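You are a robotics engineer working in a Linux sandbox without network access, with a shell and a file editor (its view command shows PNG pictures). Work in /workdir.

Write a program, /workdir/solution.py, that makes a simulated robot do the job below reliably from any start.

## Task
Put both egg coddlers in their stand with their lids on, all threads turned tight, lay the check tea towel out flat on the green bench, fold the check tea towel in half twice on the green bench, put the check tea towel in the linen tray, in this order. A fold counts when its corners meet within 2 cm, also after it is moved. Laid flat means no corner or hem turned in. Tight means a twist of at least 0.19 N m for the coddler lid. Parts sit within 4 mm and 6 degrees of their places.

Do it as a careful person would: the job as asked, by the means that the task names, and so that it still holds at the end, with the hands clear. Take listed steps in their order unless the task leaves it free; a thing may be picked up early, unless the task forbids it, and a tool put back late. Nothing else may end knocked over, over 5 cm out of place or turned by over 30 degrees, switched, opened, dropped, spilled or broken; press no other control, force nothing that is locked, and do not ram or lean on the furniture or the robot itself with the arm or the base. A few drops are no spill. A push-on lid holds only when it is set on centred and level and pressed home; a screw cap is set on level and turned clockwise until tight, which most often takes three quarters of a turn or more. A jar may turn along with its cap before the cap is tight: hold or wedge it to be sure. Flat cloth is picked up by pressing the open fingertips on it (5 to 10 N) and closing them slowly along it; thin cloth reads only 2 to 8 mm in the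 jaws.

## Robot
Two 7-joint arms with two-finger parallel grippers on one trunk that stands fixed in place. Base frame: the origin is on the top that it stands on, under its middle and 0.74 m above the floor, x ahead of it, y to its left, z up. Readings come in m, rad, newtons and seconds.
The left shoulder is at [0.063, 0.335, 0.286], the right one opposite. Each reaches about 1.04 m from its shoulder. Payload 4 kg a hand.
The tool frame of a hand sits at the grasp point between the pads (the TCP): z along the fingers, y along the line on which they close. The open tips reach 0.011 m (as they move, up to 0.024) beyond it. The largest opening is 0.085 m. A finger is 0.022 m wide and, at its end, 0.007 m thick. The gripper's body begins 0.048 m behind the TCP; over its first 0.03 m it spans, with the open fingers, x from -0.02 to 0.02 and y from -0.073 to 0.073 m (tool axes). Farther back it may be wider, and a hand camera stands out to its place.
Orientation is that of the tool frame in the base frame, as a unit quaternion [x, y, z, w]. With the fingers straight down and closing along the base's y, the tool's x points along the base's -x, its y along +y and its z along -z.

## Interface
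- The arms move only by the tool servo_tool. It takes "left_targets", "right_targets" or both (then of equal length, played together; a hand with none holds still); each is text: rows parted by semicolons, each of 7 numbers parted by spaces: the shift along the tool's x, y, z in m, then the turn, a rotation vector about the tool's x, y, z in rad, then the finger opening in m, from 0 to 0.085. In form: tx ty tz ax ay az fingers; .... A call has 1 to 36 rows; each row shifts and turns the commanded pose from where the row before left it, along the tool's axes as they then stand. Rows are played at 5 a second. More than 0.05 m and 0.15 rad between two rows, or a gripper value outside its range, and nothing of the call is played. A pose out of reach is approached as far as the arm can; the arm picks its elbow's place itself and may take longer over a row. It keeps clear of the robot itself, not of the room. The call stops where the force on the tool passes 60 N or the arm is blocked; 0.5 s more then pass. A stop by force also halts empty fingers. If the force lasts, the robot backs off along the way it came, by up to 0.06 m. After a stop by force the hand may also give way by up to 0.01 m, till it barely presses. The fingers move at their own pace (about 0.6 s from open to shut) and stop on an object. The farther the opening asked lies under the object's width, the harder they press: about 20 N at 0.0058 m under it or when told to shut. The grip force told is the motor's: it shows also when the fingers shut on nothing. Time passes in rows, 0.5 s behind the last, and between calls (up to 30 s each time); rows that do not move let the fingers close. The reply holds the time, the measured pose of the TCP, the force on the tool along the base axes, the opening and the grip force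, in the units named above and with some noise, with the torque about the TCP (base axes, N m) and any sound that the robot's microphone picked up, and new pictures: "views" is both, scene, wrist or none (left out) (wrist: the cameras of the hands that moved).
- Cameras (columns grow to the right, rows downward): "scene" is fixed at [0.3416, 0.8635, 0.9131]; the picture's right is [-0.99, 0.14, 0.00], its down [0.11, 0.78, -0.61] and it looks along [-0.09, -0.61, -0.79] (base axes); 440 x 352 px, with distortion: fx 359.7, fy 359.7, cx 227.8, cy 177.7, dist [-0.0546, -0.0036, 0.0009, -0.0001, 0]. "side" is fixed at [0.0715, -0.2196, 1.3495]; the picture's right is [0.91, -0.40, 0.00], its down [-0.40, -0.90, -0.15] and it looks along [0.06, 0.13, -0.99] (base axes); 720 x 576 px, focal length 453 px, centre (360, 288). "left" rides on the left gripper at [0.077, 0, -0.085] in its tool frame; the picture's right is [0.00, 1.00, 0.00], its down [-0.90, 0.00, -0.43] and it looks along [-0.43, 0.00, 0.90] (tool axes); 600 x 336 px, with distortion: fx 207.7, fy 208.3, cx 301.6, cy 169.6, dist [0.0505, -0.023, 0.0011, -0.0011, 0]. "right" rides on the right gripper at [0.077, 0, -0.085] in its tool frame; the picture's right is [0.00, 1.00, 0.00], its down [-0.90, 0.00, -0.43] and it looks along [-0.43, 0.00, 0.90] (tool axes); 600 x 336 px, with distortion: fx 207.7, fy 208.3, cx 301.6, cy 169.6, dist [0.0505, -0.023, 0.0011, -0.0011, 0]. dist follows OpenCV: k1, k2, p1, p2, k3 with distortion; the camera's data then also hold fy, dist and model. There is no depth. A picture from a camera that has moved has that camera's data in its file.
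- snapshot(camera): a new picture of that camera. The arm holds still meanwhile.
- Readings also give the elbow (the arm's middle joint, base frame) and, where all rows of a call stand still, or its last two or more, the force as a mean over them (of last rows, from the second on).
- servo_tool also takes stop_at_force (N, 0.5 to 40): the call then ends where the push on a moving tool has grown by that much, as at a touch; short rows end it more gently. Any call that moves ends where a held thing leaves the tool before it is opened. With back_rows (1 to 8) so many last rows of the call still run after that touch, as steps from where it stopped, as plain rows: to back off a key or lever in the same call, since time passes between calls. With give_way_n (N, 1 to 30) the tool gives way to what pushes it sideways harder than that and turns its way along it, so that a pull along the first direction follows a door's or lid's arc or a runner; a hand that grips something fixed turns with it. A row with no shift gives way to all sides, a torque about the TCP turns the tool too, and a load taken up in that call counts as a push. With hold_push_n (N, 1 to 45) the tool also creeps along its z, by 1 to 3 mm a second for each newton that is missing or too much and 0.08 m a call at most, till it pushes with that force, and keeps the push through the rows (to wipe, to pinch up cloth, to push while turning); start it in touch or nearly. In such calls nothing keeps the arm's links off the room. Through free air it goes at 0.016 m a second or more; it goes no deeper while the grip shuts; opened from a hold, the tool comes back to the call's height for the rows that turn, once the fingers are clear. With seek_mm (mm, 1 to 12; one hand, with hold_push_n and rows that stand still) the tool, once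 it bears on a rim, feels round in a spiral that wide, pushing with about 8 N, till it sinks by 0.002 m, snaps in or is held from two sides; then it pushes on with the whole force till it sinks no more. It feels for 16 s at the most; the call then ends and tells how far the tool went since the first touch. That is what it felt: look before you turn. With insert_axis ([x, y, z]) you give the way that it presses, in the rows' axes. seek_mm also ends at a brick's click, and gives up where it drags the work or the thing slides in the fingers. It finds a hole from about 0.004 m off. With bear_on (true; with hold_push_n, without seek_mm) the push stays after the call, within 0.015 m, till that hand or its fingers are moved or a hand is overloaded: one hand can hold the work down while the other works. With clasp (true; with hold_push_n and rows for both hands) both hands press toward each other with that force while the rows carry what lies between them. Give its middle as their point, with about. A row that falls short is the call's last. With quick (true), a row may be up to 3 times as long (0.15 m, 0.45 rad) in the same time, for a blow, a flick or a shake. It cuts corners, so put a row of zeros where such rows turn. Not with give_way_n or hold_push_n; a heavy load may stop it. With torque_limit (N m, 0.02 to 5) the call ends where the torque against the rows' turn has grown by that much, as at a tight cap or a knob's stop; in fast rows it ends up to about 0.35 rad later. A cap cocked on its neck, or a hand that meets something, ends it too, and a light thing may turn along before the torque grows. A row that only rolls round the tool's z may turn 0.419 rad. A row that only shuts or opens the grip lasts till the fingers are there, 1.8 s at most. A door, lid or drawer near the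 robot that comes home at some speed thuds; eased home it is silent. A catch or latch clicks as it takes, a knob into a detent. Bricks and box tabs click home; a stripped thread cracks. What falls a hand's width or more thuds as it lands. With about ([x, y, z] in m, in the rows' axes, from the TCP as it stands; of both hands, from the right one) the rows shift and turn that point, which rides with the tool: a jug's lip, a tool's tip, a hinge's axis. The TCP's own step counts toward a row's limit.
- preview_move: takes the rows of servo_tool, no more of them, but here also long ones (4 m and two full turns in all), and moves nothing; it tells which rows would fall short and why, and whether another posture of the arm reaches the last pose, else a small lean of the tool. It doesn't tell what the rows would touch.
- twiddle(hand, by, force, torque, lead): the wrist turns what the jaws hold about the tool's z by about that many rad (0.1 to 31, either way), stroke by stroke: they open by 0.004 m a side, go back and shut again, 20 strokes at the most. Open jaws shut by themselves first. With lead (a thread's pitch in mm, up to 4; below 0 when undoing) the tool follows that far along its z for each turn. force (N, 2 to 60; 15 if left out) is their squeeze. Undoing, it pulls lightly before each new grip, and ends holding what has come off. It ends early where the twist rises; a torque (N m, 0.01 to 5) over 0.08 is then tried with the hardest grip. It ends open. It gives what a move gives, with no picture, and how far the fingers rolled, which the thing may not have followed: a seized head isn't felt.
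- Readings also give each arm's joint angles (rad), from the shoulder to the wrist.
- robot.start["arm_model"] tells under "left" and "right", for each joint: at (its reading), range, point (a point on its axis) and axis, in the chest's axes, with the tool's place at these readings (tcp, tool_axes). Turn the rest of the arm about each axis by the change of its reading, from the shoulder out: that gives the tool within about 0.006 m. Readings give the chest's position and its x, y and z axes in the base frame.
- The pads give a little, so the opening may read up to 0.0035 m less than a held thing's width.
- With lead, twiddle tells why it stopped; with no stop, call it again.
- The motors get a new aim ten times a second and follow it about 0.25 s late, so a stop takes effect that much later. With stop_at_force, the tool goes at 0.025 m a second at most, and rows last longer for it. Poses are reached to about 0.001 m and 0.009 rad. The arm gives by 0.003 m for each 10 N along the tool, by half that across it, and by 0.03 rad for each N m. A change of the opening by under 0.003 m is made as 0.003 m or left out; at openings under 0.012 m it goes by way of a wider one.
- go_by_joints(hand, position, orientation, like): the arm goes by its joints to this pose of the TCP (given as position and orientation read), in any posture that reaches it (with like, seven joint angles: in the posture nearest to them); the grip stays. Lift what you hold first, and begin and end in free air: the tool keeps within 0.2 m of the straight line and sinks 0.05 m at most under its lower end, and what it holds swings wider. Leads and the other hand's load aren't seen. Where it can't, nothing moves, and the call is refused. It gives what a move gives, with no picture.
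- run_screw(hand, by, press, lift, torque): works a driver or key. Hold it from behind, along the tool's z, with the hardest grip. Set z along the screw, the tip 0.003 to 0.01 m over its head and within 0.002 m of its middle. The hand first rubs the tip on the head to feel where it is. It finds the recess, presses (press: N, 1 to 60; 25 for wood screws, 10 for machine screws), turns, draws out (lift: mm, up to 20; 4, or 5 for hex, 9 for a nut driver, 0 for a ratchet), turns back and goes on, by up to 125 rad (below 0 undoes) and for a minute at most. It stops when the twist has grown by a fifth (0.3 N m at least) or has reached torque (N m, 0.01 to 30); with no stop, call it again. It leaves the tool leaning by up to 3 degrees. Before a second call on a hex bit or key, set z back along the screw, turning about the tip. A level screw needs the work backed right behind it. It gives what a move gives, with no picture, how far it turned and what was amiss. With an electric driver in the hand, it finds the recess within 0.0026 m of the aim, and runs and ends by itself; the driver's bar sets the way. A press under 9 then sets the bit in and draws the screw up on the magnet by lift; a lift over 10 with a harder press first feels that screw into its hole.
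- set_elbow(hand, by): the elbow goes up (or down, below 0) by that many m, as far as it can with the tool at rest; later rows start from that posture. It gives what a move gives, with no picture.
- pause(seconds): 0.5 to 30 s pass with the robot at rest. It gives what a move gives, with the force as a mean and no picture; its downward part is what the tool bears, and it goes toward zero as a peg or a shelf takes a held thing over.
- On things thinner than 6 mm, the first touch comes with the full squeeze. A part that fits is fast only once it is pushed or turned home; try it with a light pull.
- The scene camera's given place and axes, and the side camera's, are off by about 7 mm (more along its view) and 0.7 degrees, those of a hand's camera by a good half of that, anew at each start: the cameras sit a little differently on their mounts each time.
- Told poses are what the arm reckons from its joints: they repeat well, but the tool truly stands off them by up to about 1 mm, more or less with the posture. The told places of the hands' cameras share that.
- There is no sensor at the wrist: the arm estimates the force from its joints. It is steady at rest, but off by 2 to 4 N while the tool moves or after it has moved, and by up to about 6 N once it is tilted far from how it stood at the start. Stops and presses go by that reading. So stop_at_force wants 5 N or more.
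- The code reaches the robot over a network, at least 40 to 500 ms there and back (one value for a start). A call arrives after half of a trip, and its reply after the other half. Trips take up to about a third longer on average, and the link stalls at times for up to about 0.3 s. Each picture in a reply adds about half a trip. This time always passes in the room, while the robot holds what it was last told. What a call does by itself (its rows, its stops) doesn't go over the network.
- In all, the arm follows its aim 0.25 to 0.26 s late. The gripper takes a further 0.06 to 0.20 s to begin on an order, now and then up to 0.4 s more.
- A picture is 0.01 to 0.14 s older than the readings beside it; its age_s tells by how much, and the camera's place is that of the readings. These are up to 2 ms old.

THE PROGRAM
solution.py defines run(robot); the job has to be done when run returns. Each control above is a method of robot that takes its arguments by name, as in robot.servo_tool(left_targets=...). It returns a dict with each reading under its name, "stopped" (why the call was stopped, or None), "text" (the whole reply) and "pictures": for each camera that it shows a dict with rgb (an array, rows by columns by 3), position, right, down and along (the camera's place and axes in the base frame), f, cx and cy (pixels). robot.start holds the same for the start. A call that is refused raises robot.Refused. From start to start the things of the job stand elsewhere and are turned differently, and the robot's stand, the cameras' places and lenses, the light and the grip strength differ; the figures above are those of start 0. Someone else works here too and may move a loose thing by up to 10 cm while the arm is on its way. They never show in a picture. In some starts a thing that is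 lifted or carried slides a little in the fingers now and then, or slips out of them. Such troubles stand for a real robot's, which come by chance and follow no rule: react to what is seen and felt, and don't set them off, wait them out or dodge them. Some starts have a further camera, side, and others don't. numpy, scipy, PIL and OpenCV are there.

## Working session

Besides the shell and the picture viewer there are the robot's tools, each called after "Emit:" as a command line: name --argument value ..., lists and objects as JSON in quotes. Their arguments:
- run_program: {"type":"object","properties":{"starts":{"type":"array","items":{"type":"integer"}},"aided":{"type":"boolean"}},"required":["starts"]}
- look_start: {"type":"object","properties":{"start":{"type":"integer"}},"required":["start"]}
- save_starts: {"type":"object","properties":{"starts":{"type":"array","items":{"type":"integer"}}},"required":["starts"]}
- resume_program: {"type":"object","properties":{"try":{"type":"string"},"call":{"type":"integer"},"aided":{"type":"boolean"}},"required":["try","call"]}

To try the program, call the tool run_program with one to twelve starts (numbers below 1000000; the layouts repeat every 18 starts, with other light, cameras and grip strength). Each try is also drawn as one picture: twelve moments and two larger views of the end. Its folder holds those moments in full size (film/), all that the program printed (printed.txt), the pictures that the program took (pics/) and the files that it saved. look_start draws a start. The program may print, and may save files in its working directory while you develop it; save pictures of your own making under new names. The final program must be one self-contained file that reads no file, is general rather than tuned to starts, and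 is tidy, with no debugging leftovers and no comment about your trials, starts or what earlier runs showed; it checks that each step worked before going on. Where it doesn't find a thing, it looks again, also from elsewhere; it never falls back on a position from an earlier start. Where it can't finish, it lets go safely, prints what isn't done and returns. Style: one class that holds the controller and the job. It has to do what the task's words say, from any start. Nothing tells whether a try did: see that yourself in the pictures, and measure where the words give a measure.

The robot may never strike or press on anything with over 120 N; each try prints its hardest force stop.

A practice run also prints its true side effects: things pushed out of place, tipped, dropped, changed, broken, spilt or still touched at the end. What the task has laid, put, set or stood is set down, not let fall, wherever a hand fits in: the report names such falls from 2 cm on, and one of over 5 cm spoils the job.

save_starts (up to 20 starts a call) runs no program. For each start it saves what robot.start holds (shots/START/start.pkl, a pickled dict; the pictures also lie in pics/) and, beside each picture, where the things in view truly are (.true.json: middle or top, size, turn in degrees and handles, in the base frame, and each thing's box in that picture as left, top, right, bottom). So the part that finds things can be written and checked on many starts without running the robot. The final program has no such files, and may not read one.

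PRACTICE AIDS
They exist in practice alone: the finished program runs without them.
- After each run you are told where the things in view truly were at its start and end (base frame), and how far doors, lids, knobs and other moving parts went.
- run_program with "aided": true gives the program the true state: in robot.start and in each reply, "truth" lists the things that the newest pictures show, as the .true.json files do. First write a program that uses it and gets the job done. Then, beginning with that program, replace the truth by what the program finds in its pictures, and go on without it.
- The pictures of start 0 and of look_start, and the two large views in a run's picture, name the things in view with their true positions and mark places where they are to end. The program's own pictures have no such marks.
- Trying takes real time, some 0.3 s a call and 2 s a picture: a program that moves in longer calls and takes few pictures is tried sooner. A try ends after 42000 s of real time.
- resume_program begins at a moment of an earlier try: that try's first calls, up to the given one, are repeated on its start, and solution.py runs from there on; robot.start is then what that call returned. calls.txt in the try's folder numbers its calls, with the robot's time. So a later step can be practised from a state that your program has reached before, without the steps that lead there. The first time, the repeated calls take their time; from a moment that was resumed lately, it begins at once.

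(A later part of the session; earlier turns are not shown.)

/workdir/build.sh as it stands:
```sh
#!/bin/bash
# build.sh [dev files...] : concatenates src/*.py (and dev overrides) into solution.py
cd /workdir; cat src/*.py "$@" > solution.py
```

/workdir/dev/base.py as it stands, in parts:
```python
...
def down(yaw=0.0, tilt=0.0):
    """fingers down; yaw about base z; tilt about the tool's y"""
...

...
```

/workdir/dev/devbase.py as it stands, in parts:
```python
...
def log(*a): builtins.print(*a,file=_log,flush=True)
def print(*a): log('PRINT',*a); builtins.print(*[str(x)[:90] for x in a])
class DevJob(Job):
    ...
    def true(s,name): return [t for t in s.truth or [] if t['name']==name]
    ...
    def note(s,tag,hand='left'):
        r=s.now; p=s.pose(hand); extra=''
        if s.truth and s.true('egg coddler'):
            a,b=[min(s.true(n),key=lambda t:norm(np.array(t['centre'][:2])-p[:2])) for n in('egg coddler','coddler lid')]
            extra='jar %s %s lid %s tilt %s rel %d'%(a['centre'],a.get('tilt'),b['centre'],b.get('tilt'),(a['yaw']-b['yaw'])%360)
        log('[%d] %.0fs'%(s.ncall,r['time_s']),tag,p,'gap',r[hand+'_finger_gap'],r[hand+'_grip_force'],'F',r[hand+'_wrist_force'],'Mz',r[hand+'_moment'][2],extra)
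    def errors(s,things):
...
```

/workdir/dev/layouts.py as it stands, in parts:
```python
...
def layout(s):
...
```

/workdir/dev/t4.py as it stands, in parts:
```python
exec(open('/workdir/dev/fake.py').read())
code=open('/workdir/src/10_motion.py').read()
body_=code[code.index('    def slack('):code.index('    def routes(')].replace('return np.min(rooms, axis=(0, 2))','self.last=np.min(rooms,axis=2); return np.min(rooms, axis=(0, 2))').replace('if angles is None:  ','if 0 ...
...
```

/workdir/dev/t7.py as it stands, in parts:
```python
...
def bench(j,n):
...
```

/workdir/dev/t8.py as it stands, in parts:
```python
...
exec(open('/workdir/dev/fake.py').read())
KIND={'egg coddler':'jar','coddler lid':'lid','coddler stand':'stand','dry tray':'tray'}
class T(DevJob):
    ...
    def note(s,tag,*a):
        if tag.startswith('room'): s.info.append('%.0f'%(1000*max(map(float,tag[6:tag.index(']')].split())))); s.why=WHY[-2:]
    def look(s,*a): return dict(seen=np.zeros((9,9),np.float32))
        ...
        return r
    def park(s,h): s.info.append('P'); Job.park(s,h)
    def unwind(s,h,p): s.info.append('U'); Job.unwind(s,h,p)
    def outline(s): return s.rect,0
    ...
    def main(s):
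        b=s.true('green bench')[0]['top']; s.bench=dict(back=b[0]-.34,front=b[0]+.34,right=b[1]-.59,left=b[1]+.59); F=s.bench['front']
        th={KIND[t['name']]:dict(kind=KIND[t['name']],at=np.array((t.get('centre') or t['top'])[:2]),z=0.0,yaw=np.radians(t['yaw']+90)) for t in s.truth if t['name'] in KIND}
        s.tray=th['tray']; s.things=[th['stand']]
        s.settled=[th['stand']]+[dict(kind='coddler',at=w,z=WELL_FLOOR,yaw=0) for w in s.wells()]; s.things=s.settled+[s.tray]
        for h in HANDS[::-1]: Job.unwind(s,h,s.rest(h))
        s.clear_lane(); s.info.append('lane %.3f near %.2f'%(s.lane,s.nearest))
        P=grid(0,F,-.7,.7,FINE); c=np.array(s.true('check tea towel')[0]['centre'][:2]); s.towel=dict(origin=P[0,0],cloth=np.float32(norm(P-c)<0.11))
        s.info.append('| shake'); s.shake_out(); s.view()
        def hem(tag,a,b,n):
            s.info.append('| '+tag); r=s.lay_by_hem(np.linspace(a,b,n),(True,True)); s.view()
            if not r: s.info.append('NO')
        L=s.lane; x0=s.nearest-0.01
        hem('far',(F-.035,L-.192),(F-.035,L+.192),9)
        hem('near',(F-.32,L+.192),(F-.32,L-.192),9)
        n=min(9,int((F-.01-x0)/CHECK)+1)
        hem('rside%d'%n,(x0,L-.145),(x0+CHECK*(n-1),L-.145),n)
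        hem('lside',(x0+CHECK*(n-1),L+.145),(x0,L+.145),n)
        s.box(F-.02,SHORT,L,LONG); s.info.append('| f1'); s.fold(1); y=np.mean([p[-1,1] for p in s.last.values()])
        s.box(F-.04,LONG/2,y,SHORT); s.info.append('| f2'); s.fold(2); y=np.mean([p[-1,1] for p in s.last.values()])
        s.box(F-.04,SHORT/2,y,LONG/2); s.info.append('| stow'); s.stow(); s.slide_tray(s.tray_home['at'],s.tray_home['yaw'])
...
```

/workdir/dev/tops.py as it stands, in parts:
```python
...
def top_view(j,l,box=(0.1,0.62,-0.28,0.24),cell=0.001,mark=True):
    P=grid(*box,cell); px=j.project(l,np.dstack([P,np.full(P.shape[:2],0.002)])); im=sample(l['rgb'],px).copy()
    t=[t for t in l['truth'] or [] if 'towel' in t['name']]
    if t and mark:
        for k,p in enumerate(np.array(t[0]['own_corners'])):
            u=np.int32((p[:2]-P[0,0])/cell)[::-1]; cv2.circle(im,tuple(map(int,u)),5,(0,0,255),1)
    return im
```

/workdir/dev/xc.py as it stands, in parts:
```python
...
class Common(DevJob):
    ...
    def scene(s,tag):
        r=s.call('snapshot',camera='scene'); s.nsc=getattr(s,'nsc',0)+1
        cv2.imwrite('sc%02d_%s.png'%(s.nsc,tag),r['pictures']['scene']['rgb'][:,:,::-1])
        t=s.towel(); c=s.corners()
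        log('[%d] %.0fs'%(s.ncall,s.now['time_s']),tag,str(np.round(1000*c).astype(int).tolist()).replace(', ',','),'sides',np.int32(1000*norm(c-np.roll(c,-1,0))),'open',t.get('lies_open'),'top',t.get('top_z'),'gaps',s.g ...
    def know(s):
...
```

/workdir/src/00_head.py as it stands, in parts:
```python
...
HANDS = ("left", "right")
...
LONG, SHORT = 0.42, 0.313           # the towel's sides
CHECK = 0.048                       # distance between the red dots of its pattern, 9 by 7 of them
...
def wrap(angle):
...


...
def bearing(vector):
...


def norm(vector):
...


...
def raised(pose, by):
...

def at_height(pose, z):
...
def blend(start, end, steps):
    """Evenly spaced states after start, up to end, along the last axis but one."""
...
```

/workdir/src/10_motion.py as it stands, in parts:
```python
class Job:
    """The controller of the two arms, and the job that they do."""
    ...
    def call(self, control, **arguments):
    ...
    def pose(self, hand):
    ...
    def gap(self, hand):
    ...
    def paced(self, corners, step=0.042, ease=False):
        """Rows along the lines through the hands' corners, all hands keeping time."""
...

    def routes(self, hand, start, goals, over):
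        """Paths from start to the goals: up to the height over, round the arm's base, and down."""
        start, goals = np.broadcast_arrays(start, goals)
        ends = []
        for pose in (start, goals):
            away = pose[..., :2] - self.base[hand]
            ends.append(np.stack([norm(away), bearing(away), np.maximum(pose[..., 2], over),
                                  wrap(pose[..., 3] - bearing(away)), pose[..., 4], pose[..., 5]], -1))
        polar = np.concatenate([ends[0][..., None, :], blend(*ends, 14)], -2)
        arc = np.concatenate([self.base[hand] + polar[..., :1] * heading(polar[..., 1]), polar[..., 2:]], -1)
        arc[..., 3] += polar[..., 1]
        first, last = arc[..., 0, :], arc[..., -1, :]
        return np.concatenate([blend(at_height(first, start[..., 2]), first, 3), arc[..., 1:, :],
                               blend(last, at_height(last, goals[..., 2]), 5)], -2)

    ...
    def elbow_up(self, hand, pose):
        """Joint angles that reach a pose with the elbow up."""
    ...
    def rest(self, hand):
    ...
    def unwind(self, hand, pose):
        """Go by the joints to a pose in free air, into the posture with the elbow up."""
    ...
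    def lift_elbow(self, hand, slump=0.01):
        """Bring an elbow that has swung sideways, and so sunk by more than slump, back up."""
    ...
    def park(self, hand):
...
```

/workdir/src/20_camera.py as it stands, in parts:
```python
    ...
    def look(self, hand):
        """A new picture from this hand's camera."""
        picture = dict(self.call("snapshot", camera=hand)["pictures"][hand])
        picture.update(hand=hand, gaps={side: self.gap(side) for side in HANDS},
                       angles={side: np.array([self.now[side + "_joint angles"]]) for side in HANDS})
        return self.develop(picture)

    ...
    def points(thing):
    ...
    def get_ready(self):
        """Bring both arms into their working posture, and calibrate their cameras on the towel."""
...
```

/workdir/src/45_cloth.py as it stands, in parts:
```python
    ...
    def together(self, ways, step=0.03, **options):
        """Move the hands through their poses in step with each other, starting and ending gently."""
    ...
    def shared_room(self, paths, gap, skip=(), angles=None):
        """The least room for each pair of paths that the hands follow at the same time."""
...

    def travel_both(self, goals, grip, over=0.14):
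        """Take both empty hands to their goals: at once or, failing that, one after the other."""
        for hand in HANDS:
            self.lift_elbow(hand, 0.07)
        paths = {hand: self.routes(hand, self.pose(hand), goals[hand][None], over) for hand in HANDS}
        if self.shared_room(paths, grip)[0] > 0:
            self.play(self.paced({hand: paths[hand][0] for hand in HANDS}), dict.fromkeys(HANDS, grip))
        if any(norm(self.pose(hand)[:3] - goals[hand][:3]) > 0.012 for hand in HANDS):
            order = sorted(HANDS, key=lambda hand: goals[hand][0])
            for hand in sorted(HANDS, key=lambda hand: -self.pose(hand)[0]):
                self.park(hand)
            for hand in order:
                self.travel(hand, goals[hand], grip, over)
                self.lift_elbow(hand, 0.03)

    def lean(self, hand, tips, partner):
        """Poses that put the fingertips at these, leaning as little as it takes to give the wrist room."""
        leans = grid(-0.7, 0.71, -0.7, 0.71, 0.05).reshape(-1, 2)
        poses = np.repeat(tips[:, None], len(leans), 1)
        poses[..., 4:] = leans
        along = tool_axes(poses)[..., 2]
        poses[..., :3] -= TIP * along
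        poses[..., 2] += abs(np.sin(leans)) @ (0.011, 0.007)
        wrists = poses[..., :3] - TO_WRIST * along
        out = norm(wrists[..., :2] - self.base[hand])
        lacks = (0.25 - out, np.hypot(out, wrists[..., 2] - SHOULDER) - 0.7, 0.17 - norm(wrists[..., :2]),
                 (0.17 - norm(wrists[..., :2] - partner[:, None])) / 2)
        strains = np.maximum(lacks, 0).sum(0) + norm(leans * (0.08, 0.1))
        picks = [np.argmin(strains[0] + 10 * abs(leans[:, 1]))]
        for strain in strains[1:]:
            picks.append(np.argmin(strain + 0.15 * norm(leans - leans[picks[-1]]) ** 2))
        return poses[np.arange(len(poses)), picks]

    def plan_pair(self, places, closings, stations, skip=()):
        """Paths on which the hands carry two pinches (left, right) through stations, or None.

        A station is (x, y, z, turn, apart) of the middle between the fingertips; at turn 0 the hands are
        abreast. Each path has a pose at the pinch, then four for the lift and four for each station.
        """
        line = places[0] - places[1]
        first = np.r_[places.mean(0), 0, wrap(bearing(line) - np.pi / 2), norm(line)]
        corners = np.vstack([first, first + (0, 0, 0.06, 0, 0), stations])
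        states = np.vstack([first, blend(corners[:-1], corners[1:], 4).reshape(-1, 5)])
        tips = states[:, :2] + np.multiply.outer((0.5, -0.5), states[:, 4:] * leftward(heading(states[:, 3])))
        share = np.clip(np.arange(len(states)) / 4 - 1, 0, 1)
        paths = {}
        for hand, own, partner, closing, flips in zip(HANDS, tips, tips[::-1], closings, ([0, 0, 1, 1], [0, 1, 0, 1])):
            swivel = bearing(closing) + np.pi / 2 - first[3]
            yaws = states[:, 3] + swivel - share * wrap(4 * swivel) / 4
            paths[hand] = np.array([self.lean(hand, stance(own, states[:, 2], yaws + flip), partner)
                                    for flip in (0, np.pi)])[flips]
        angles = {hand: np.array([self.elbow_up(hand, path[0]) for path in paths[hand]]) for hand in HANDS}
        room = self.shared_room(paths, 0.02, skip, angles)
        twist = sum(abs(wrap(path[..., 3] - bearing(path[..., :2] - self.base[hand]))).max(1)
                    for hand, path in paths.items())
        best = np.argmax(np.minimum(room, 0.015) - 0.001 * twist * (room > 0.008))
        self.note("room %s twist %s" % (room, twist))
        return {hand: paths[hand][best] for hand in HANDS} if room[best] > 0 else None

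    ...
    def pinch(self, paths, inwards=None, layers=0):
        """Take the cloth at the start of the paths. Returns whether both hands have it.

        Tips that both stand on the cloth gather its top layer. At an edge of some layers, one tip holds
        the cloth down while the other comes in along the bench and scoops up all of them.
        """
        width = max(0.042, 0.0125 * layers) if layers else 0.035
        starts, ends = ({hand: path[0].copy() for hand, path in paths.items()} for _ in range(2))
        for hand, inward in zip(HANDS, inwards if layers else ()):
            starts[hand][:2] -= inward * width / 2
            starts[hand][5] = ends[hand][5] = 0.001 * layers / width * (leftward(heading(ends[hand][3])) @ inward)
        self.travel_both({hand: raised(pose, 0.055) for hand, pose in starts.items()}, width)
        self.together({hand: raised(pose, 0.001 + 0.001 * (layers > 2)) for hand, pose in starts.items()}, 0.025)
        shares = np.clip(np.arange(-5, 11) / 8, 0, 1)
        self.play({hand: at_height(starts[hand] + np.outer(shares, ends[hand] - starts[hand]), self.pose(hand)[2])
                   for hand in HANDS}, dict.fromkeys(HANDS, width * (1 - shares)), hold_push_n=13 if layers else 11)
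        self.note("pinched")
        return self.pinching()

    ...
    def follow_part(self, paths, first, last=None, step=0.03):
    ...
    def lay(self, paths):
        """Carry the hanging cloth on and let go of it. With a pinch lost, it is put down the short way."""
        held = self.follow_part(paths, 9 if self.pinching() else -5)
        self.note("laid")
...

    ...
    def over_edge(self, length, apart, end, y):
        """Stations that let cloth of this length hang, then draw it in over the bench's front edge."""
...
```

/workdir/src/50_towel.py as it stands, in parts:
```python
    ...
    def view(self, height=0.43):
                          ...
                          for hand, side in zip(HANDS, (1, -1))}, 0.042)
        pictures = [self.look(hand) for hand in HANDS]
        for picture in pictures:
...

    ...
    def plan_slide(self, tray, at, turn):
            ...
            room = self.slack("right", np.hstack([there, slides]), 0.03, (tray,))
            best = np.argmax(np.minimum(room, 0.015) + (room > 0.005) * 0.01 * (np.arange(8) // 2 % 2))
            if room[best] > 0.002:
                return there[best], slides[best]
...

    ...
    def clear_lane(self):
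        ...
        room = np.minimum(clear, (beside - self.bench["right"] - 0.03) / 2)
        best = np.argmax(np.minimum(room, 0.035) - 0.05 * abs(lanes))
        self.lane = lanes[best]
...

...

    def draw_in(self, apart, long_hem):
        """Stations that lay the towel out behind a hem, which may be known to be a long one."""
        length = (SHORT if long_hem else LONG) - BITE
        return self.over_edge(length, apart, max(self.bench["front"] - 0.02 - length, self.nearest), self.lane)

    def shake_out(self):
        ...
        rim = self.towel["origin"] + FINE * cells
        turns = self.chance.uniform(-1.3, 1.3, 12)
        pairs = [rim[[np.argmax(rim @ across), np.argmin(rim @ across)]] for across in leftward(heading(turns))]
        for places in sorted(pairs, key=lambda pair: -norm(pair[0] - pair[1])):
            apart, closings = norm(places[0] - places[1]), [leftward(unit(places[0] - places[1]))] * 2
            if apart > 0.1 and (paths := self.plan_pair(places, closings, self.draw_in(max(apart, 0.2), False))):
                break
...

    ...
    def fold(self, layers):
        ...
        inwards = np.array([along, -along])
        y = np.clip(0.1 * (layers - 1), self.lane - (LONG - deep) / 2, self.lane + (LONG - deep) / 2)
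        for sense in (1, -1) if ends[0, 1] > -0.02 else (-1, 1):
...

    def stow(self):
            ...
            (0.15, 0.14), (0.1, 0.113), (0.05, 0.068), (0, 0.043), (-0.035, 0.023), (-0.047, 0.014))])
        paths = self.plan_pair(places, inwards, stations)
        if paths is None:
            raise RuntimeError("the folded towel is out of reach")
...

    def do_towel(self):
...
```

```bash
cd /workdir && python3 - <<'E'
p='/workdir/src/45_cloth.py'; s=open(p).read()
s=s.replace('''        angles = {hand: np.array([self.elbow_up(hand, path[0]) for path in paths[hand]]) for hand in HANDS}
        room = self.shared_room(paths, 0.02, skip, angles)
''','''        room = np.inf
        for part in (slice(0, 9), slice(8, None)):
            pieces = {hand: paths[hand][:, part] for hand in HANDS}
            angles = {hand: np.array([self.elbow_up(hand, path[0]) for path in pieces[hand]]) for hand in HANDS}
            room = np.minimum(room, self.shared_room(pieces, 0.02, skip, angles))
''')
s=s.replace('''        held = self.follow_part(paths, 9 if''','''        for hand in HANDS:
            self.lift_elbow(hand, 0.02)
        held = self.follow_part(paths, 9 if''')
open(p,'w').write(s)
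p='/workdir/src/50_towel.py'; s=open(p).read()
s=s.replace("paths = self.plan_pair(places, inwards, stations)\n        if paths is None","paths = self.plan_pair(places, inwards, stations, (tray,))\n        if paths is None")
s=s.replace('''        return self.over_edge(length, apart, max(self.bench["front"] - 0.02 - length, self.nearest), self.lane)
''','''        y = self.lane if long_hem else self.toward(0, max(apart + 0.03, SHORT))
        return self.over_edge(length, apart, max(self.bench["front"] - 0.02 - length, self.nearest), y)
''')
s=s.replace('''    def draw_in(self''','''    def toward(self, y, width):
        """The middle nearest to y at which something of this width still lies in the lane."""
        play = max(LONG - width, 0) / 2
        return np.clip(y, self.lane - play, self.lane + play)

    def draw_in(self''')
s=s.replace("y = np.clip(0.1 * (layers - 1), self.lane - (LONG - deep) / 2, self.lane + (LONG - deep) / 2)","y = self.toward(0.1 * (layers - 1), deep)")
s=s.replace("self.draw_in(max(apart, 0.2), False)","self.draw_in(0.39, False) + (0, 0, 0, 0, max(apart, 0.2) - 0.39)")
open(p,'w').write(s)
p='/workdir/dev/t8.py'; s=open(p).read()
s=s.replace("s.info.append('%.0f'%(1000*max(map(float,tag[6:tag.index(']')].split())))); s.why=WHY[-2:]","""
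            R=list(map(float,tag[6:tag.index(']')].split())); k=np.argmax(R); w=min([(float(x[1][k].split()[1].split('[')[0]),x[0][0]+':'+x[1][k].split()[0]) for x in WHY[-4:]])
            s.info.append('%.0f'%(1000*R[k])+('('+w[1]+')')*(R[k]<0.008)); s.why=WHY[-4:]""")
s=s.replace("(x0,L-.145),(x0+CHECK*(n-1),L-.145)","(x0,M-.145),(x0+CHECK*(n-1),M-.145)").replace("(x0+CHECK*(n-1),L+.145),(x0,L+.145)","(x0+CHECK*(n-1),M+.145),(x0,M+.145)").replace("L=s.lane;","L=s.lane; M=s.toward(0,SHORT);")
open(p,'w').write(s)
E
./build.sh dev/devbase.py && timeout 550 python3 dev/t8.py | cut -c1-420
```

```text
0 ok sim 444 cpu 5 P tray(0.42,-0.44 t0.00) lane -0.065 near 0.27 | shake 12/0.00,0.05 | far 13 3(r:joint@24/25)/0.00,0.07 P P | near 3(r:joint@24/25)/0.20,0.20 P P | rside7 14 | lside 14 P P | f1 24 P P U | f2 12/0.00,0.05 | stow P tray(0.42,-0.20 t0.00) P U P 13/0.05,0.05 P U P P tray(0.34,-0.41 t0.00)
1 the right hand finds no free way sim 161 cpu 2 P tray(0.38,-0.49 t0.00) lane -0.115 near 0.18 | shake 4(r:joint@21/25)/0.00,0.27 | far -1(l:other@0/13) 4(r:joint@22/25)/0.00,0.28 | near 3(r:joint@1/9)/0.55,0.55 | rside8 4(r:joint@24/25)/0.00,0.25 P P U
2 ok sim 452 cpu 5 P tray(0.38,-0.38 t0.00) lane 0.000 near 0.18 | shake 8 | far 10 4(l:joint@24/25)/0.00,0.11 P P | near 3(l:joint@0/9)/0.15,0.15 P P | rside8 4(l:joint@22/25)/0.00,0.07 P P | lside 4(l:joint@22/25)/0.00,0.07 | f1 20 P P | f2 14/0.00,0.05 | stow P tray(0.38,-0.14 t0.00) P P U 13/0.05,0.05 P P P tray(0.29,-0.33 t0.00) P P U
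3 the left hand finds no free way sim 362 cpu 4 P tray(0.38,-0.50 t0.00) lane -0.125 near 0.18 | shake 4(r:joint@23/25)/0.00,0.29 | far -5(l:other@0/13) 4(r:joint@22/25)/0.00,0.28 | near 1(r:joint@0/9)/0.55,0.55 | rside8 4(r:joint@23/25)/0.00,0.28 P P U | lside 4(r:joint@23/25)/0.00,0.28 | f1 4(r:joint@24/25) P P | f2 14/0.00,0.05 | stow P tray(0.38,-0.26 t0.00) 13/0.05,0.05 P P U
4 the left hand finds no free way sim 350 cpu 4 P tray(0.38,-0.49 t0.00) lane -0.115 near 0.18 | shake 4(r:joint@21/25)/0.00,0.27 | far -1(l:other@0/13) 3(r:joint@22/25)/0.00,0.28 | near 3(r:joint@1/9)/0.55,0.55 P P | rside8 4(r:joint@24/25)/0.00,0.25 P P | lside 4(r:joint@24/25)/0.00,0.25 | f1 6(r:joint@24/25) | f2 14/0.00,0.05 | stow P tray(0.38,-0.25 t0.00) 13/0.05,0.05 P P U
5 the right hand finds no free way sim 347 cpu 4 P tray(0.42,-0.52 t0.00) lane -0.175 near 0.27 | shake 4(r:joint@22/25)/0.00,0.21 | far -15(l:other@0/13) 4(r:joint@24/25)/0.00,0.10 P P U | near 4(r:joint@24/25)/0.30,0.30 | rside7 4(r:joint@23/25)/0.00,0.11 P P | lside 4(r:joint@23/25)/0.00,0.11 | f1 14/0.00,0.07 | f2 14/0.00,0.05 | stow P tray(0.42,-0.31 t0.00) 7(l:other@0/21)/0.05,0.18 P U
6 the left hand finds no free way sim 199 cpu 3 P tray(0.42,-0.53 t0.00) lane -0.150 near 0.18 | shake 3(r:joint@22/25)/0.00,0.34 P P U | far -17(l:other@0/13) 4(r:joint@20/25)/0.00,0.11 P P U | near 4(r:joint@20/25)/0.40,0.40 P P | rside9 -8(l:other@4/9) -59(l:miss@8/9) 3(r:joint@0/9)/0.35,0.35 P P U
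7 ok sim 464 cpu 5 lane 0.000 near 0.18 | shake 8 | far 10 6(l:joint@24/25) P P | near 6(l:joint@0/9) | rside9 6(l:joint@24/25) P P P P | lside 6(l:joint@24/25) P P U | f1 24 | f2 12/0.00,0.07 | stow P tray(0.42,-0.14 t0.00) P U P 13/0.05,0.05 P P P tray(0.30,-0.43 t0.00) P P U
8 ok sim 478 cpu 5 P tray(0.42,-0.41 t0.00) lane -0.030 near 0.18 | shake 4(r:joint@24/25)/0.00,0.05 P P U | far 20 4(r:joint@22/25)/0.00,0.05 P P U | near 4(r:joint@22/25)/0.10,0.10 P P U | rside9 4(r:joint@22/25)/0.00,0.05 P P | lside 4(r:joint@22/25)/0.00,0.05 P P U | f1 24 | f2 12/0.00,0.05 | stow P tray(0.42,-0.17 t0.00) P U P 13/0.05,0.05 P U P P tray(0.31,-0.27 t0.00)
9 ok sim 453 cpu 5 P tray(0.42,-0.40 t0.00) lane -0.025 near 0.18 | shake 5(r:joint@24/25)/0.00,0.05 | far 18 4(r:joint@24/25)/0.00,0.05 P P | near 4(r:joint@0/9)/0.05,0.05 | rside9 4(r:joint@24/25)/0.00,0.05 P P U | lside 4(r:joint@24/25)/0.00,0.05 | f1 24 | f2 12/0.00,0.05 | stow P tray(0.42,-0.16 t0.00) P U P 13/0.05,0.05 P U P P tray(0.38,-0.29 t0.00) P P U
10 the right hand finds no free way sim 327 cpu 4 P tray(0.42,-0.49 t0.00) lane -0.110 near 0.26 | shake 4(r:joint@21/25)/0.00,0.11 | far -2(l:other@0/13) 4(r:joint@21/25)/0.00,0.11 | near 2(r:joint@0/9)/0.30,0.30 | rside7 4(r:joint@22/25)/0.00,0.05 | lside 4(r:joint@22/25)/0.00,0.05 | f1 23 | f2 13/0.00,0.05 | stow P tray(0.42,-0.25 t0.00) 12/0.05,0.05 P U
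11 ok sim 467 cpu 5 P tray(0.42,-0.38 t0.00) lane 0.000 near 0.18 | shake 8 | far 10 6(l:joint@24/25) P P | near 6(l:joint@0/9) | rside9 6(l:joint@24/25) P P P P | lside 6(l:joint@24/25) P P U | f1 24 | f2 12/0.00,0.07 | stow P tray(0.42,-0.14 t0.00) P U P 13/0.05,0.05 P P P tray(0.37,-0.27 t0.00) P P U
12 ok sim 429 cpu 5 P tray(0.38,-0.47 t0.00) lane -0.090 near 0.18 | shake -4(r:joint@0/9) 2(l:other@0/9)/0.15,0.22 P P | far 7(l:other@0/13) 4(r:joint@24/25)/0.00,0.25 P P | near 4(r:joint@0/9)/0.45,0.45 P P | rside8 4(r:joint@23/25)/0.00,0.22 P P | lside 4(r:joint@23/25)/0.00,0.22 | f1 11 | f2 14/0.00,0.05 | stow P tray(0.38,-0.23 t0.00) 13/0.05,0.05 P P U P tray(0.34,-0.34 t0.00)
13 the right hand finds no free way sim 354 cpu 4 P tray(0.42,-0.50 t0.00) lane -0.130 near 0.18 | shake 4(r:joint@22/25)/0.00,0.29 | far -10(l:other@0/13) 4(r:joint@24/25)/0.00,0.11 | near 4(r:joint@0/9)/0.40,0.40 | rside9 4(l:other@4/9)/0.00,0.11 P P | lside 4(r:joint@24/25)/0.00,0.11 P P U | f1 20 | f2 13/0.00,0.05 | stow P tray(0.42,-0.27 t0.00) 11/0.05,0.05 P U
14 ok sim 420 cpu 5 P tray(0.33,-0.30 t0.00) lane 0.060 near 0.17 | shake -0(l:joint@0/9) 5(l:joint@24/25)/0.00,0.14 P P | far 5(l:other@0/13) 4(l:joint@22/25)/0.00,0.36 P P | near 3(l:joint@0/9)/0.45,0.45 | rside7 4(l:joint@24/25)/0.00,0.11 P P | lside 4(l:joint@24/25)/0.00,0.11 P P | f1 5(l:joint@24/25) P P | f2 14/0.00,0.05 | stow P tray(0.33,-0.14 t0.00) 13/0.05,0.05 P P P tray(0.24,-0.10 t0.00)
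15 the right hand finds no free way sim 382 cpu 5 P tray(0.42,-0.47 t0.00) lane -0.095 near 0.27 | shake 6(r:joint@24/25)/0.00,0.11 | far 3(l:other@0/13) 4(r:joint@22/25)/0.00,0.11 P P | near 2(r:joint@0/9)/0.25,0.25 | rside7 7(r:joint@24/25) | lside 7(r:joint@24/25) P P U | f1 24 | f2 12/0.00,0.05 | stow P tray(0.42,-0.23 t0.00) 13/0.05,0.05 P U
16 ok sim 458 cpu 5 P tray(0.33,-0.30 t0.00) lane 0.060 near 0.17 | shake -1(l:joint@0/9) 5(l:joint@24/25)/0.00,0.14 P P | far 5(l:other@0/13) 4(l:joint@22/25)/0.00,0.36 P P | near 3(l:joint@0/9)/0.45,0.45 | rside7 4(l:joint@24/25)/0.00,0.11 P P U U | lside 4(l:joint@24/25)/0.00,0.11 P P | f1 5(l:joint@24/25) P P | f2 14/0.00,0.05 | stow P tray(0.33,-0.14 t0.00) 13/0.05,0.05 P P U P P P tray(0.29,-0.18 t0.00)
17 the left hand finds no free way sim 367 cpu 5 P tray(0.38,-0.56 t0.00) lane -0.210 near 0.18 | shake -3(r:joint@0/9) 3(r:joint@23/25)/0.00,0.40 P P | far -12(l:other@1/13) 4(r:joint@23/25)/0.00,0.22 P P | near 3(r:joint@0/9)/0.35,0.35 | rside8 -42(l:other@4/9) -32(l:other@0/9) NO | lside 4(r:joint@24/25)/0.00,0.25 P P | f1 5(r:joint@22/25)/0.00,0.11 P P U | f2 14/0.00,0.05 P P | stow P tray(0.38,-0.35 t0.00) 5(l:o
```

```bash
cd /workdir && python3 - <<'E'
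p='/workdir/src/10_motion.py'; s=open(p).read()
s=s.replace('''    def routes(self, hand, start, goals, over):
        """Paths from start to the goals: up to the height over, round the arm's base, and down."""
''','''    def routes(self, hand, start, goals, over, varied=False):
        """Paths from start to the goals: up to the height over, round the arm's base, and down.

        Varied ones, but for the first, swerve to the arm's own side and time their parts by chance.
        """
''')
s=s.replace('''        polar = np.concatenate([ends[0][..., None, :], blend(*ends, 14)], -2)
''','''        share, swerve = np.linspace(0, 1, 17)[:, None], 0
        if varied:
            amount = np.linspace(0, 1, len(goals))[:, None, None] ** 0.5
            late, early = 0.4 * amount * self.chance.random((2, len(goals), 1, 6))
            swerve = amount * self.chance.random(late.shape) * np.sin(np.pi * share)
            swerve *= (0.08, np.sign(self.base[hand][1]), 0.1, 0, 0, 0)
            share = np.clip((share - late) / (1 - late - early), 0, 1)
        polar = ends[0][..., None, :] + share * (ends[1] - ends[0])[..., None, :] + swerve
''')
open(p,'w').write(s)
p='/workdir/src/45_cloth.py'; s=open(p).read()
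a=s.index("    def travel_both"); b=s.index("    def lean")
s=s[:a]+'''    def fly_both(self, goals, grip):
        """Take both empty hands through the air to their goals at once. False if no free way is found."""
        for count in (1, 40, 40):
            paths = {hand: self.routes(hand, self.pose(hand), np.tile(goals[hand], (count, 1)), 0.14, True)
                     for hand in HANDS}
            room = self.shared_room(paths, grip)
            best = np.argmax(np.minimum(room, 0.008))
            if room[best] > 0:
                self.play(self.paced({hand: paths[hand][best] for hand in HANDS}), dict.fromkeys(HANDS, grip))
                return all(norm(self.pose(hand)[:3] - goals[hand][:3]) < 0.012 for hand in HANDS)
        return False

    def travel_both(self, goals, grip):
        """Bring both hands to their goals, if need be by way of a fresh posture."""
        if all(norm(self.pose(hand)[:3] - goals[hand][:3]) < 0.003 for hand in HANDS) and self.grip["left"] == grip:
            return
        for hand in HANDS:
            self.lift_elbow(hand, 0.05)
        if not self.fly_both(goals, grip):
            aside = {hand: self.routes(hand, self.pose(hand), self.rest(hand), 0.2)[-1] for hand in HANDS}
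            for hand in HANDS:
                aside[hand][3] = np.clip(wrap(self.pose(hand)[3] - bearing(self.pose(hand)[:2] - self.base[hand])), -2, 2)
            if not self.fly_both(aside, grip):
                self.play(self.paced({hand: at_height(self.pose(hand), max(self.pose(hand)[2], 0.2)) for hand in HANDS}))
            for hand in HANDS:
                ready = self.rest(hand)
                ready[3] = np.clip(wrap(goals[hand][3] - bearing(goals[hand][:2] - self.base[hand])), -2.4, 2.4)
                self.unwind(hand, ready)
            if not self.fly_both(goals, grip):
                raise RuntimeError("the hands find no free way")

'''+s[b:]
s=s.replace("aside = {hand: self.routes(hand, self.pose(hand), self.rest(hand), 0.2)[-1] for hand in HANDS}","aside = {hand: self.rest(hand) for hand in HANDS}")
s=s.replace('''        self.together({hand: raised(pose, 0.001 +''','''        for hand in HANDS:
            self.lift_elbow(hand, 0.02)
        self.together({hand: raised(pose, 0.001 +''')
s=s.replace("lacks = (0.25 - out","lacks = (0.26 - out")
open(p,'w').write(s)
p='/workdir/src/50_towel.py'; s=open(p).read()
s=s.replace("np.minimum(room, 0.035) - 0.05","np.minimum(room, 0.02) - 0.05")
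open(p,'w').write(s)
p='/workdir/dev/t8.py'; s=open(p).read()
s=s.replace("    def park(s,h): s.info.append('P'); Job.park(s,h)\n","""    def fly_both(s,*a):
        r=Job.fly_both(s,*a)
        if not r:
            s.info.append('X')
            if V: builtins.print(s.info[-4:],[(h,w[:3]) for h,w in WHY[-2:]])
        return r
""").replace("(R[k]<0.008)","(R[k]<0.004)")
open(p,'w').write(s)
E
./build.sh dev/devbase.py && timeout 570 python3 dev/t8.py | cut -c1-420 | sed 's/\/0.00,0.0[0-9]//g; s/ t0.00//g'
```

```text
0 ok sim 383 cpu 7 lane 0.000 near 0.27 | shake 24 | far 10 8 | near 7/0.05,0.05 | rside7 17 | lside 17 X U U | f1 24 | f2 12 | stow tray(0.42,-0.14) X X U U 13/0.05,0.05 tray(0.34,-0.41)
1 ok sim 368 cpu 5 tray(0.38,-0.48) lane -0.100 near 0.18 | shake 7/0.00,0.27 | far 5 7/0.00,0.29 | near 5/0.50,0.50 | rside8 8/0.00,0.28 | lside 7/0.00,0.28 | f1 9 | f2 14 | stow tray(0.38,-0.24) 13/0.05,0.05 tray(0.28,-0.39)
2 ok sim 407 cpu 7 tray(0.38,-0.38) lane 0.000 near 0.18 | shake 8 | far 10 9/0.00,0.14 | near 8/0.20,0.20 | rside8 7/0.00,0.11 | lside 7/0.00,0.11 | f1 20 | f2 14 | stow tray(0.38,-0.14) X X U U 13/0.05,0.05 tray(0.29,-0.33) X X U U
3 ok sim 386 cpu 6 tray(0.38,-0.49) lane -0.110 near 0.18 | shake 8/0.00,0.29 | far 1(l:other@0/13) 7/0.00,0.29 | near 6/0.55,0.55 | rside8 7/0.00,0.28 | lside 7/0.00,0.28 | f1 7 X U U | f2 14 | stow tray(0.38,-0.25) 13/0.05,0.05 tray(0.34,-0.37)
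4 ok sim 403 cpu 6 tray(0.38,-0.48) lane -0.100 near 0.18 | shake 2(r:joint@0/9)/0.00,0.27 | far 5 7/0.00,0.29 | near 5/0.50,0.50 | rside8 7/0.00,0.28 X U U | lside 7/0.00,0.28 | f1 9 | f2 14 | stow tray(0.38,-0.24) 13/0.05,0.05 tray(0.34,-0.41)
5 ok sim 353 cpu 6 tray(0.42,-0.52) lane -0.175 near 0.27 | shake 9/0.00,0.21 | far -15(l:other@0/13) 9/0.00,0.18 | near 8/0.35,0.35 | rside7 8/0.00,0.11 | lside 8/0.00,0.11 | f1 14 | f2 14 | stow tray(0.42,-0.31) 7/0.05,0.18 tray(0.40,-0.30)
6 ok sim 361 cpu 6 tray(0.42,-0.51) lane -0.135 near 0.18 | shake 7/0.00,0.34 | far -12(l:other@0/13) 8/0.00,0.15 | near 6/0.45,0.45 | rside9 0(l:other@4/9)/0.00,0.15 | lside 8/0.00,0.15 | f1 19 | f2 13 | stow tray(0.42,-0.27) 10/0.05,0.07 tray(0.39,-0.39) X X U U
7 ok sim 388 cpu 7 lane 0.000 near 0.18 | shake 8 | far 10 8 | near 8/0.05,0.05 | rside9 8 | lside 8 | f1 24 | f2 12 | stow tray(0.42,-0.14) X X U U 13/0.05,0.05 tray(0.30,-0.43) X X U U
8 ok sim 379 cpu 6 tray(0.42,-0.39) lane -0.015 near 0.18 | shake 9 | far 15 8 | near 8/0.10,0.10 | rside9 8 | lside 8 | f1 24 | f2 12 | stow tray(0.42,-0.15) X X U U 13/0.05,0.05 tray(0.31,-0.27)
9 ok sim 429 cpu 8 tray(0.42,-0.39) lane -0.010 near 0.18 | shake 8 | far 13 8 | near 7/0.05,0.05 | rside9 8 X U U | lside 8 | f1 24 | f2 12 | stow tray(0.42,-0.15) X X U U 13/0.05,0.05 tray(0.38,-0.29) X X U U
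10 ok sim 396 cpu 7 lane 0.000 near 0.26 | shake 24 | far 10 8 | near 8/0.05,0.05 | rside7 15 | lside 15 X U U | f1 24 | f2 12 | stow tray(0.42,-0.14) X X U U 13/0.05,0.05 tray(0.30,-0.41)
11 ok sim 405 cpu 8 tray(0.42,-0.38) lane 0.000 near 0.18 | shake 8 | far 10 8 | near 8/0.05,0.05 | rside9 8 | lside 8 | f1 24 | f2 12 | stow tray(0.42,-0.14) X X U U 13/0.05,0.05 tray(0.37,-0.27) X X U U
12 ok sim 411 cpu 8 tray(0.38,-0.45) lane -0.075 near 0.18 | shake -7(r:joint@0/9) -7(r:joint@0/9) -7(r:joint@0/9) -7(r:joint@0/9) -7(r:joint@0/9) -4(r:joint@0/9) 7/0.00,0.22 | far 10 8/0.00,0.28 | near 8/0.45,0.45 | rside8 8/0.00,0.22 X U U | lside 8/0.00,0.22 | f1 15 | f2 14 | stow tray(0.38,-0.21) X X U U 13/0.05,0.05 tray(0.34,-0.34)
13 ok sim 350 cpu 6 tray(0.42,-0.49) lane -0.115 near 0.18 | shake 8/0.00,0.29 | far -4(l:other@0/13) 8/0.00,0.15 | near 7/0.40,0.40 | rside9 8/0.00,0.15 | lside 8/0.00,0.15 | f1 22 | f2 13 | stow tray(0.42,-0.25) 12/0.05,0.05 tray(0.35,-0.33)
14 ok sim 397 cpu 7 tray(0.33,-0.32) lane 0.030 near 0.17 | shake 7/0.65,0.65 | far 18 7/0.00,0.34 | near 7/0.40,0.40 | rside7 8/0.00,0.15 | lside 8/0.00,0.15 X U U | f1 7 | f2 14 | stow tray(0.33,-0.14) 13/0.05,0.05 tray(0.24,-0.10)
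15 ok sim 434 cpu 8 tray(0.42,-0.45) lane -0.070 near 0.27 | shake 11 | far 12 8/0.00,0.11 | near 7/0.25,0.25 | rside7 13 X U U | lside 13 | f1 24 | f2 12 | stow tray(0.42,-0.21) X X U U 13/0.05,0.05 tray(0.29,-0.41) X X U U
16 ok sim 380 cpu 6 tray(0.33,-0.32) lane 0.030 near 0.17 | shake 2(l:joint@0/9)/0.00,0.10 | far 18 7/0.00,0.34 | near 7/0.40,0.40 | rside7 8/0.00,0.15 | lside 8/0.00,0.15 X U U | f1 7 | f2 14 | stow tray(0.33,-0.14) 13/0.05,0.05 tray(0.29,-0.18)
17 ok sim 342 cpu 7 tray(0.38,-0.55) lane -0.205 near 0.22 | shake -10(r:joint@0/9) -10(r:joint@0/9) -10(r:joint@0/9) -10(r:joint@0/9) -10(r:joint@0/9) -3(r:joint@0/9) 0(r:joint@0/9)/0.00,0.29 | far -18(l:other@8/9) 9/0.00,0.28 | near 9/0.45,0.45 | rside7 -20(l:other@4/9) -24(l:other@0/9) NO | lside 7/0.00,0.29 | f1 8/0.00,0.14 X U U | f2 14 | stow tray(0.38,-0.34) 10/0.05,0.18 tray(0.30,-0.41 t
```

```bash
cd /workdir && timeout 570 python3 dev/t8.py -v 0 2 | cut -c1-520 | grep X | head -8
```

```text
['17/0.00,0.00', '| lside', '17/0.00,0.00', 'X'] [('left', ['other@11/24 0.004', 'other@18/24 0.034', 'other@14/24 0.029']), ('right', ['fixed@22/24 -0.023', 'fixed@22/24 -0.029', 'fixed@22/24 -0.029'])]
['12/0.00,0.07', '| stow', 'tray(0.42,-0.14 t0.00)', 'X'] [('left', ['miss@5/24 0.050', 'miss@17/24 0.050', 'miss@6/24 0.050']), ('right', ['joint@14/24 -0.099[ 0.6  1.4  3.1  1.8  0.   2.9 -2.9]', 'joint@14/24 -0.099[ 0.6  1.3  3.1  1.7  0.   2.9 -2.9]', 'joint@14/24 -0.105[ 0.6  1.3  3.1  1.7  0.1  2.9 -2.9]'])]
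['| stow', 'tray(0.42,-0.14 t0.00)', 'X', 'X'] [('left', ['miss@3/24 0.050', 'miss@3/24 0.050', 'miss@4/24 0.050']), ('right', ['joint@23/24 -0.000[ 0.8  0.9  2.1  1.7 -0.8  2.  -3. ]', 'joint@23/24 -0.000[ 0.8  0.9  2.1  1.7 -0.8  2.  -3. ]', 'joint@18/24 -0.000[ 0.8  0.9  2.1  1.7 -0.8  2.  -3. ]'])]
0 ok sim 383 cpu 6 lane 0.000 near 0.27 | shake 24 | far 10 8/0.00,0.05 | near 7/0.05,0.05 | rside7 17 | lside 17 X U U | f1 24 | f2 12/0.00,0.07 | stow tray(0.42,-0.14 t0.00) X X U U 13/0.05,0.05 tray(0.34,-0.41 t0.00)
['14/0.00,0.05', '| stow', 'tray(0.38,-0.14 t0.00)', 'X'] [('left', ['miss@3/24 0.050', 'miss@17/24 0.050', 'miss@16/24 0.050']), ('right', ['joint@15/24 -0.095[ 0.6  1.3  3.2  1.7  0.3  2.8 -2.9]', 'joint@14/24 -0.097[ 0.6  1.4  3.1  1.8  0.1  2.9 -2.9]', 'joint@14/24 -0.099[ 0.5  1.3  3.2  1.7  0.2  2.9 -2.9]'])]
['| stow', 'tray(0.38,-0.14 t0.00)', 'X', 'X'] [('left', ['miss@3/24 0.050', 'miss@18/24 0.050', 'miss@17/24 0.050']), ('right', ['joint@23/24 -0.000[ 0.8  0.9  2.1  1.7 -0.8  2.  -3. ]', 'joint@23/24 -0.000[ 0.8  0.9  2.1  1.7 -0.8  2.  -3. ]', 'joint@23/24 -0.000[ 0.8  0.9  2.1  1.7 -0.8  2.  -3. ]'])]
['U', '13/0.05,0.05', 'tray(0.29,-0.33 t0.00)', 'X'] [('left', ['miss@3/24 0.050', 'miss@17/24 0.050', 'miss@5/24 0.050']), ('right', ['joint@23/24 -0.100[ 0.6  1.2 -2.9  1.6  0.4  2.9  2.9]', 'joint@23/24 -0.100[ 0.6  1.2 -2.9  1.6  0.4  2.9  2.9]', 'joint@23/24 -0.100[ 0.6  1.2 -2.9  1.6  0.4  2.9  2.9]'])]
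['13/0.05,0.05', 'tray(0.29,-0.33 t0.00)', 'X', 'X'] [('left', ['miss@3/24 0.050', 'miss@17/24 0.050', 'miss@17/24 0.050']), ('right', ['joint@23/24 -0.001[-0.7  1.  -2.1  1.7  0.9  2.   3. ]', 'joint@23/24 -0.001[-0.7  1.  -2.1  1.7  0.9  2.   3. ]', 'joint@23/24 -0.001[-0.7  1.  -2.1  1.7  0.9  2.   3. ]'])]
```

```bash
cd /workdir && python3 - <<'E'
p='/workdir/src/45_cloth.py'; s=open(p).read()
s=s.replace('''        twist = sum(abs(wrap(path[..., 3] - bearing(path[..., :2] - self.base[hand]))).max(1)
                    for hand, path in paths.items())
''','''        twist = sum(abs(self.twist(hand, paths[hand])).max(1) for hand in HANDS)
''')
s=s.replace("np.clip(wrap(self.pose(hand)[3] - bearing(self.pose(hand)[:2] - self.base[hand])), -2, 2)","np.clip(self.twist(hand, self.pose(hand)), -2, 2)")
s=s.replace("np.clip(wrap(goals[hand][3] - bearing(goals[hand][:2] - self.base[hand])), -2.4, 2.4)","np.clip(self.twist(hand, goals[hand]), -2.4, 2.4)")
open(p,'w').write(s)
p='/workdir/src/10_motion.py'; s=open(p).read()
s=s.replace('''    def routes(self''','''    def twist(self, hand, poses):
        """How far the hand is turned in these poses from the way that its arm points."""
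        return wrap(poses[..., 3] - bearing(poses[..., :2] - self.base[hand]))

    def routes(self''')
s=s.replace("wrap(pose[..., 3] - bearing(away)), pose[..., 4]","self.twist(hand, pose), pose[..., 4]")
open(p,'w').write(s)
p='/workdir/src/50_towel.py'; s=open(p).read()
s=s.replace('''            best = np.argmax(np.minimum(room, 0.015) + (room > 0.005) * 0.01 * (np.arange(8) // 2 % 2))
''','''            merit = 0.02 + 0.005 * (np.arange(8) // 2 % 2) - 0.006 * abs(self.twist("right", slides)).max(1)
            best = np.argmax(np.minimum(room, 0.012) + (room > 0.005) * merit)
''')
s=s.replace('''        turns = self.chance.uniform(-1.3, 1.3, 12)
''','''        for hand in HANDS:
            rim = rim[norm(rim - self.base[hand]) > 0.24]
        turns = self.chance.uniform(-1.3, 1.3, 12)
''')
open(p,'w').write(s)
E
cat > dev/y1.py <<'E'
class Towel(DevJob):
    LIMIT=99
    def know(s):
        K={'egg coddler':'jar','coddler lid':'lid','coddler stand':'stand','dry tray':'tray'}
        s.things=[dict(kind=K[t['name']],at=np.array((t.get('centre') or t['top'])[:2]),z=0.0,yaw=np.radians(t['yaw']+90)) for t in s.truth if t['name'] in K]
        s.settled=[t for t in s.things if t['kind']!='tray']
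    def state(s):
        t=s.true('check tea towel')
        if not t: return ''
        t=t[0]; c=np.array(t['own_corners'])
        return '%s open %s top %s'%(str(np.round(1000*c).astype(int).tolist()).replace(', ',','),t.get('lies_open'),t.get('top_z'))
    def scene(s,tag):
        r=s.call('snapshot',camera='scene'); s.nsc=getattr(s,'nsc',0)+1
        cv2.imwrite('sc%02d_%s.png'%(s.nsc,tag),r['pictures']['scene']['rgb'][:,:,::-1])
    def note(s,tag,hand='left'):
        if not s.towel: return DevJob.note(s,tag,hand)
        if tag[:4] in('room','side'): return log('  ',tag)
        log('[%d] %.0fs'%(s.ncall,s.now['time_s']),tag,*['%s %.4f F%s'%(s.pose(h).round(3),s.gap(h),np.round(s.now[h+'_wrist_force'])) for h in HANDS])
    def view(s,height=0.43):
        p=Job.view(s,height); log('[%d] %.0fs VIEW pics %d'%(s.ncall,s.now['time_s'],s.npic),s.state())
        pickle.dump(dict(bench=s.bench,mount=s.mount,settled=s.settled,lane=s.lane),open('state.pkl','wb')); return p
    def hems(s):
        h=Job.hems(s); log('   hems',[(len(r),int(c[0]),int(c[1])) for r,c in h if len(r)>2])
        s.rounds=getattr(s,'rounds',0)+1
        if s.rounds>s.LIMIT: raise SystemError('limit')
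        return h
    def lay_by_hem(s,row,c): log('  ACT hem',len(row),c,row[0],row[-1]); return Job.lay_by_hem(s,row,c)
    def shake_out(s): log('  ACT shake'); Job.shake_out(s)
    def turn_about(s,*a): log('  ACT turn'); return Job.turn_about(s,*a)
    def fold(s,n): log('  ACT fold',n); r=Job.fold(s,n); log('  folded',r); return r
    def stow(s): log('  ACT stow'); Job.stow(s)
    def lay(s,p): s.note('hang'); s.scene('hang'); return Job.lay(s,p)
    def unwind(s,h,p): log('   unwind',h); Job.unwind(s,h,p)
    def see_tray(s):
        t=Job.see_tray(s); u=s.true('dry tray'); log('   tray',t['at'],np.degrees(wrap(2*t['yaw'])/2).round(1),s.errors([t]),u and (u[0]['yaw']+180)%180-90); return t
    def clear_lane(s): Job.clear_lane(s); log('lane',s.lane,s.nearest,s.bench)
E
cat > dev/y2.py <<'E'
class Experiment(Towel):
    LIMIT=4
    def pinch(s,paths,inwards=None,layers=0):
        return Job.pinch(s,paths,inwards,0 if layers==1 and s.variant else layers)
    def main(s):
        s.variant=int(s.now['left_position'][0]*1e4)%3==0; log('friction' if s.variant else 'plow')
        s.know(); s.get_ready(); s.do_towel()
E
./build.sh dev/devbase.py && timeout 570 python3 dev/t8.py 0 2 7 12 14 17 | cut -c1-420 | sed 's/\/0.00,0.0[0-9]//g; s/ t0.00//g'
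python3 - <<'E'
import sys; sys.path.insert(0,'/workdir/dev')
from layouts import layout
import numpy as np
for n in range(18):
    L=layout(n); F=L['green bench'][0]['top'][0]+.34
    P=np.array([(t.get('centre') or t['top'])[:2] for k in('egg coddler','coddler lid') for t in L[k]])
    print(n,'%.2f'%min([p[1] for p in P if p[0]>F-.37]+[1]),end='; ')
E
```

```text
0 ok sim 365 cpu 6 lane 0.000 near 0.27 | shake 24 | far 10 8 | near 7/0.05,0.05 | rside7 17 | lside 17 X U U | f1 24 | f2 12 | stow tray(0.42,-0.14) 13/0.05,0.05 tray(0.34,-0.41)
2 ok sim 357 cpu 5 tray(0.38,-0.38) lane 0.000 near 0.18 | shake 8 | far 10 9/0.00,0.14 | near 8/0.20,0.20 | rside8 7/0.00,0.11 | lside 7/0.00,0.11 | f1 20 | f2 14 | stow tray(0.38,-0.14) 13/0.05,0.05 tray(0.29,-0.33)
7 ok sim 351 cpu 5 lane 0.000 near 0.18 | shake 8 | far 10 8 | near 8/0.05,0.05 | rside9 8 | lside 8 | f1 24 | f2 12 | stow tray(0.42,-0.14) 13/0.05,0.05 tray(0.30,-0.43)
12 ok sim 400 cpu 6 tray(0.38,-0.45) lane -0.075 near 0.18 | shake 7/0.00,0.22 | far 10 8/0.00,0.28 | near 8/0.45,0.45 | rside8 8/0.00,0.22 X U U | lside 8/0.00,0.22 | f1 15 | f2 14 | stow tray(0.38,-0.21) 13/0.05,0.05 X U U tray(0.34,-0.34)
14 ok sim 391 cpu 6 tray(0.33,-0.32) lane 0.030 near 0.17 | shake 7/0.15,0.15 | far 18 7/0.00,0.34 | near 7/0.40,0.40 | rside7 8/0.00,0.15 | lside 8/0.00,0.15 X U U | f1 7 | f2 14 | stow tray(0.33,-0.14) 13/0.05,0.05 tray(0.24,-0.10)
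17 ok sim 331 cpu 6 tray(0.38,-0.55) lane -0.205 near 0.22 | shake 6/0.00,0.29 | far -18(l:other@8/9) 9/0.00,0.28 | near 9/0.45,0.45 | rside7 -20(l:other@4/9) -24(l:other@0/9) NO | lside 7/0.00,0.29 | f1 8/0.00,0.14 X U U | f2 14 | stow tray(0.38,-0.34) 10/0.05,0.18 tray(0.30,-0.41)
0 0.30; 1 0.14; 2 0.19; 3 0.09; 4 0.18; 5 0.24; 6 0.28; 7 0.08; 8 0.23; 9 0.29; 10 0.19; 11 0.14; 12 0.11; 13 0.40; 14 0.55; 15 0.34; 16 0.42; 17 0.10; 
```

```bash
cd /workdir
./build.sh dev/devbase.py dev/y1.py dev/y2.py && python3 -c "import ast;ast.parse(open('solution.py').read())"
```

```text
(no output)
```

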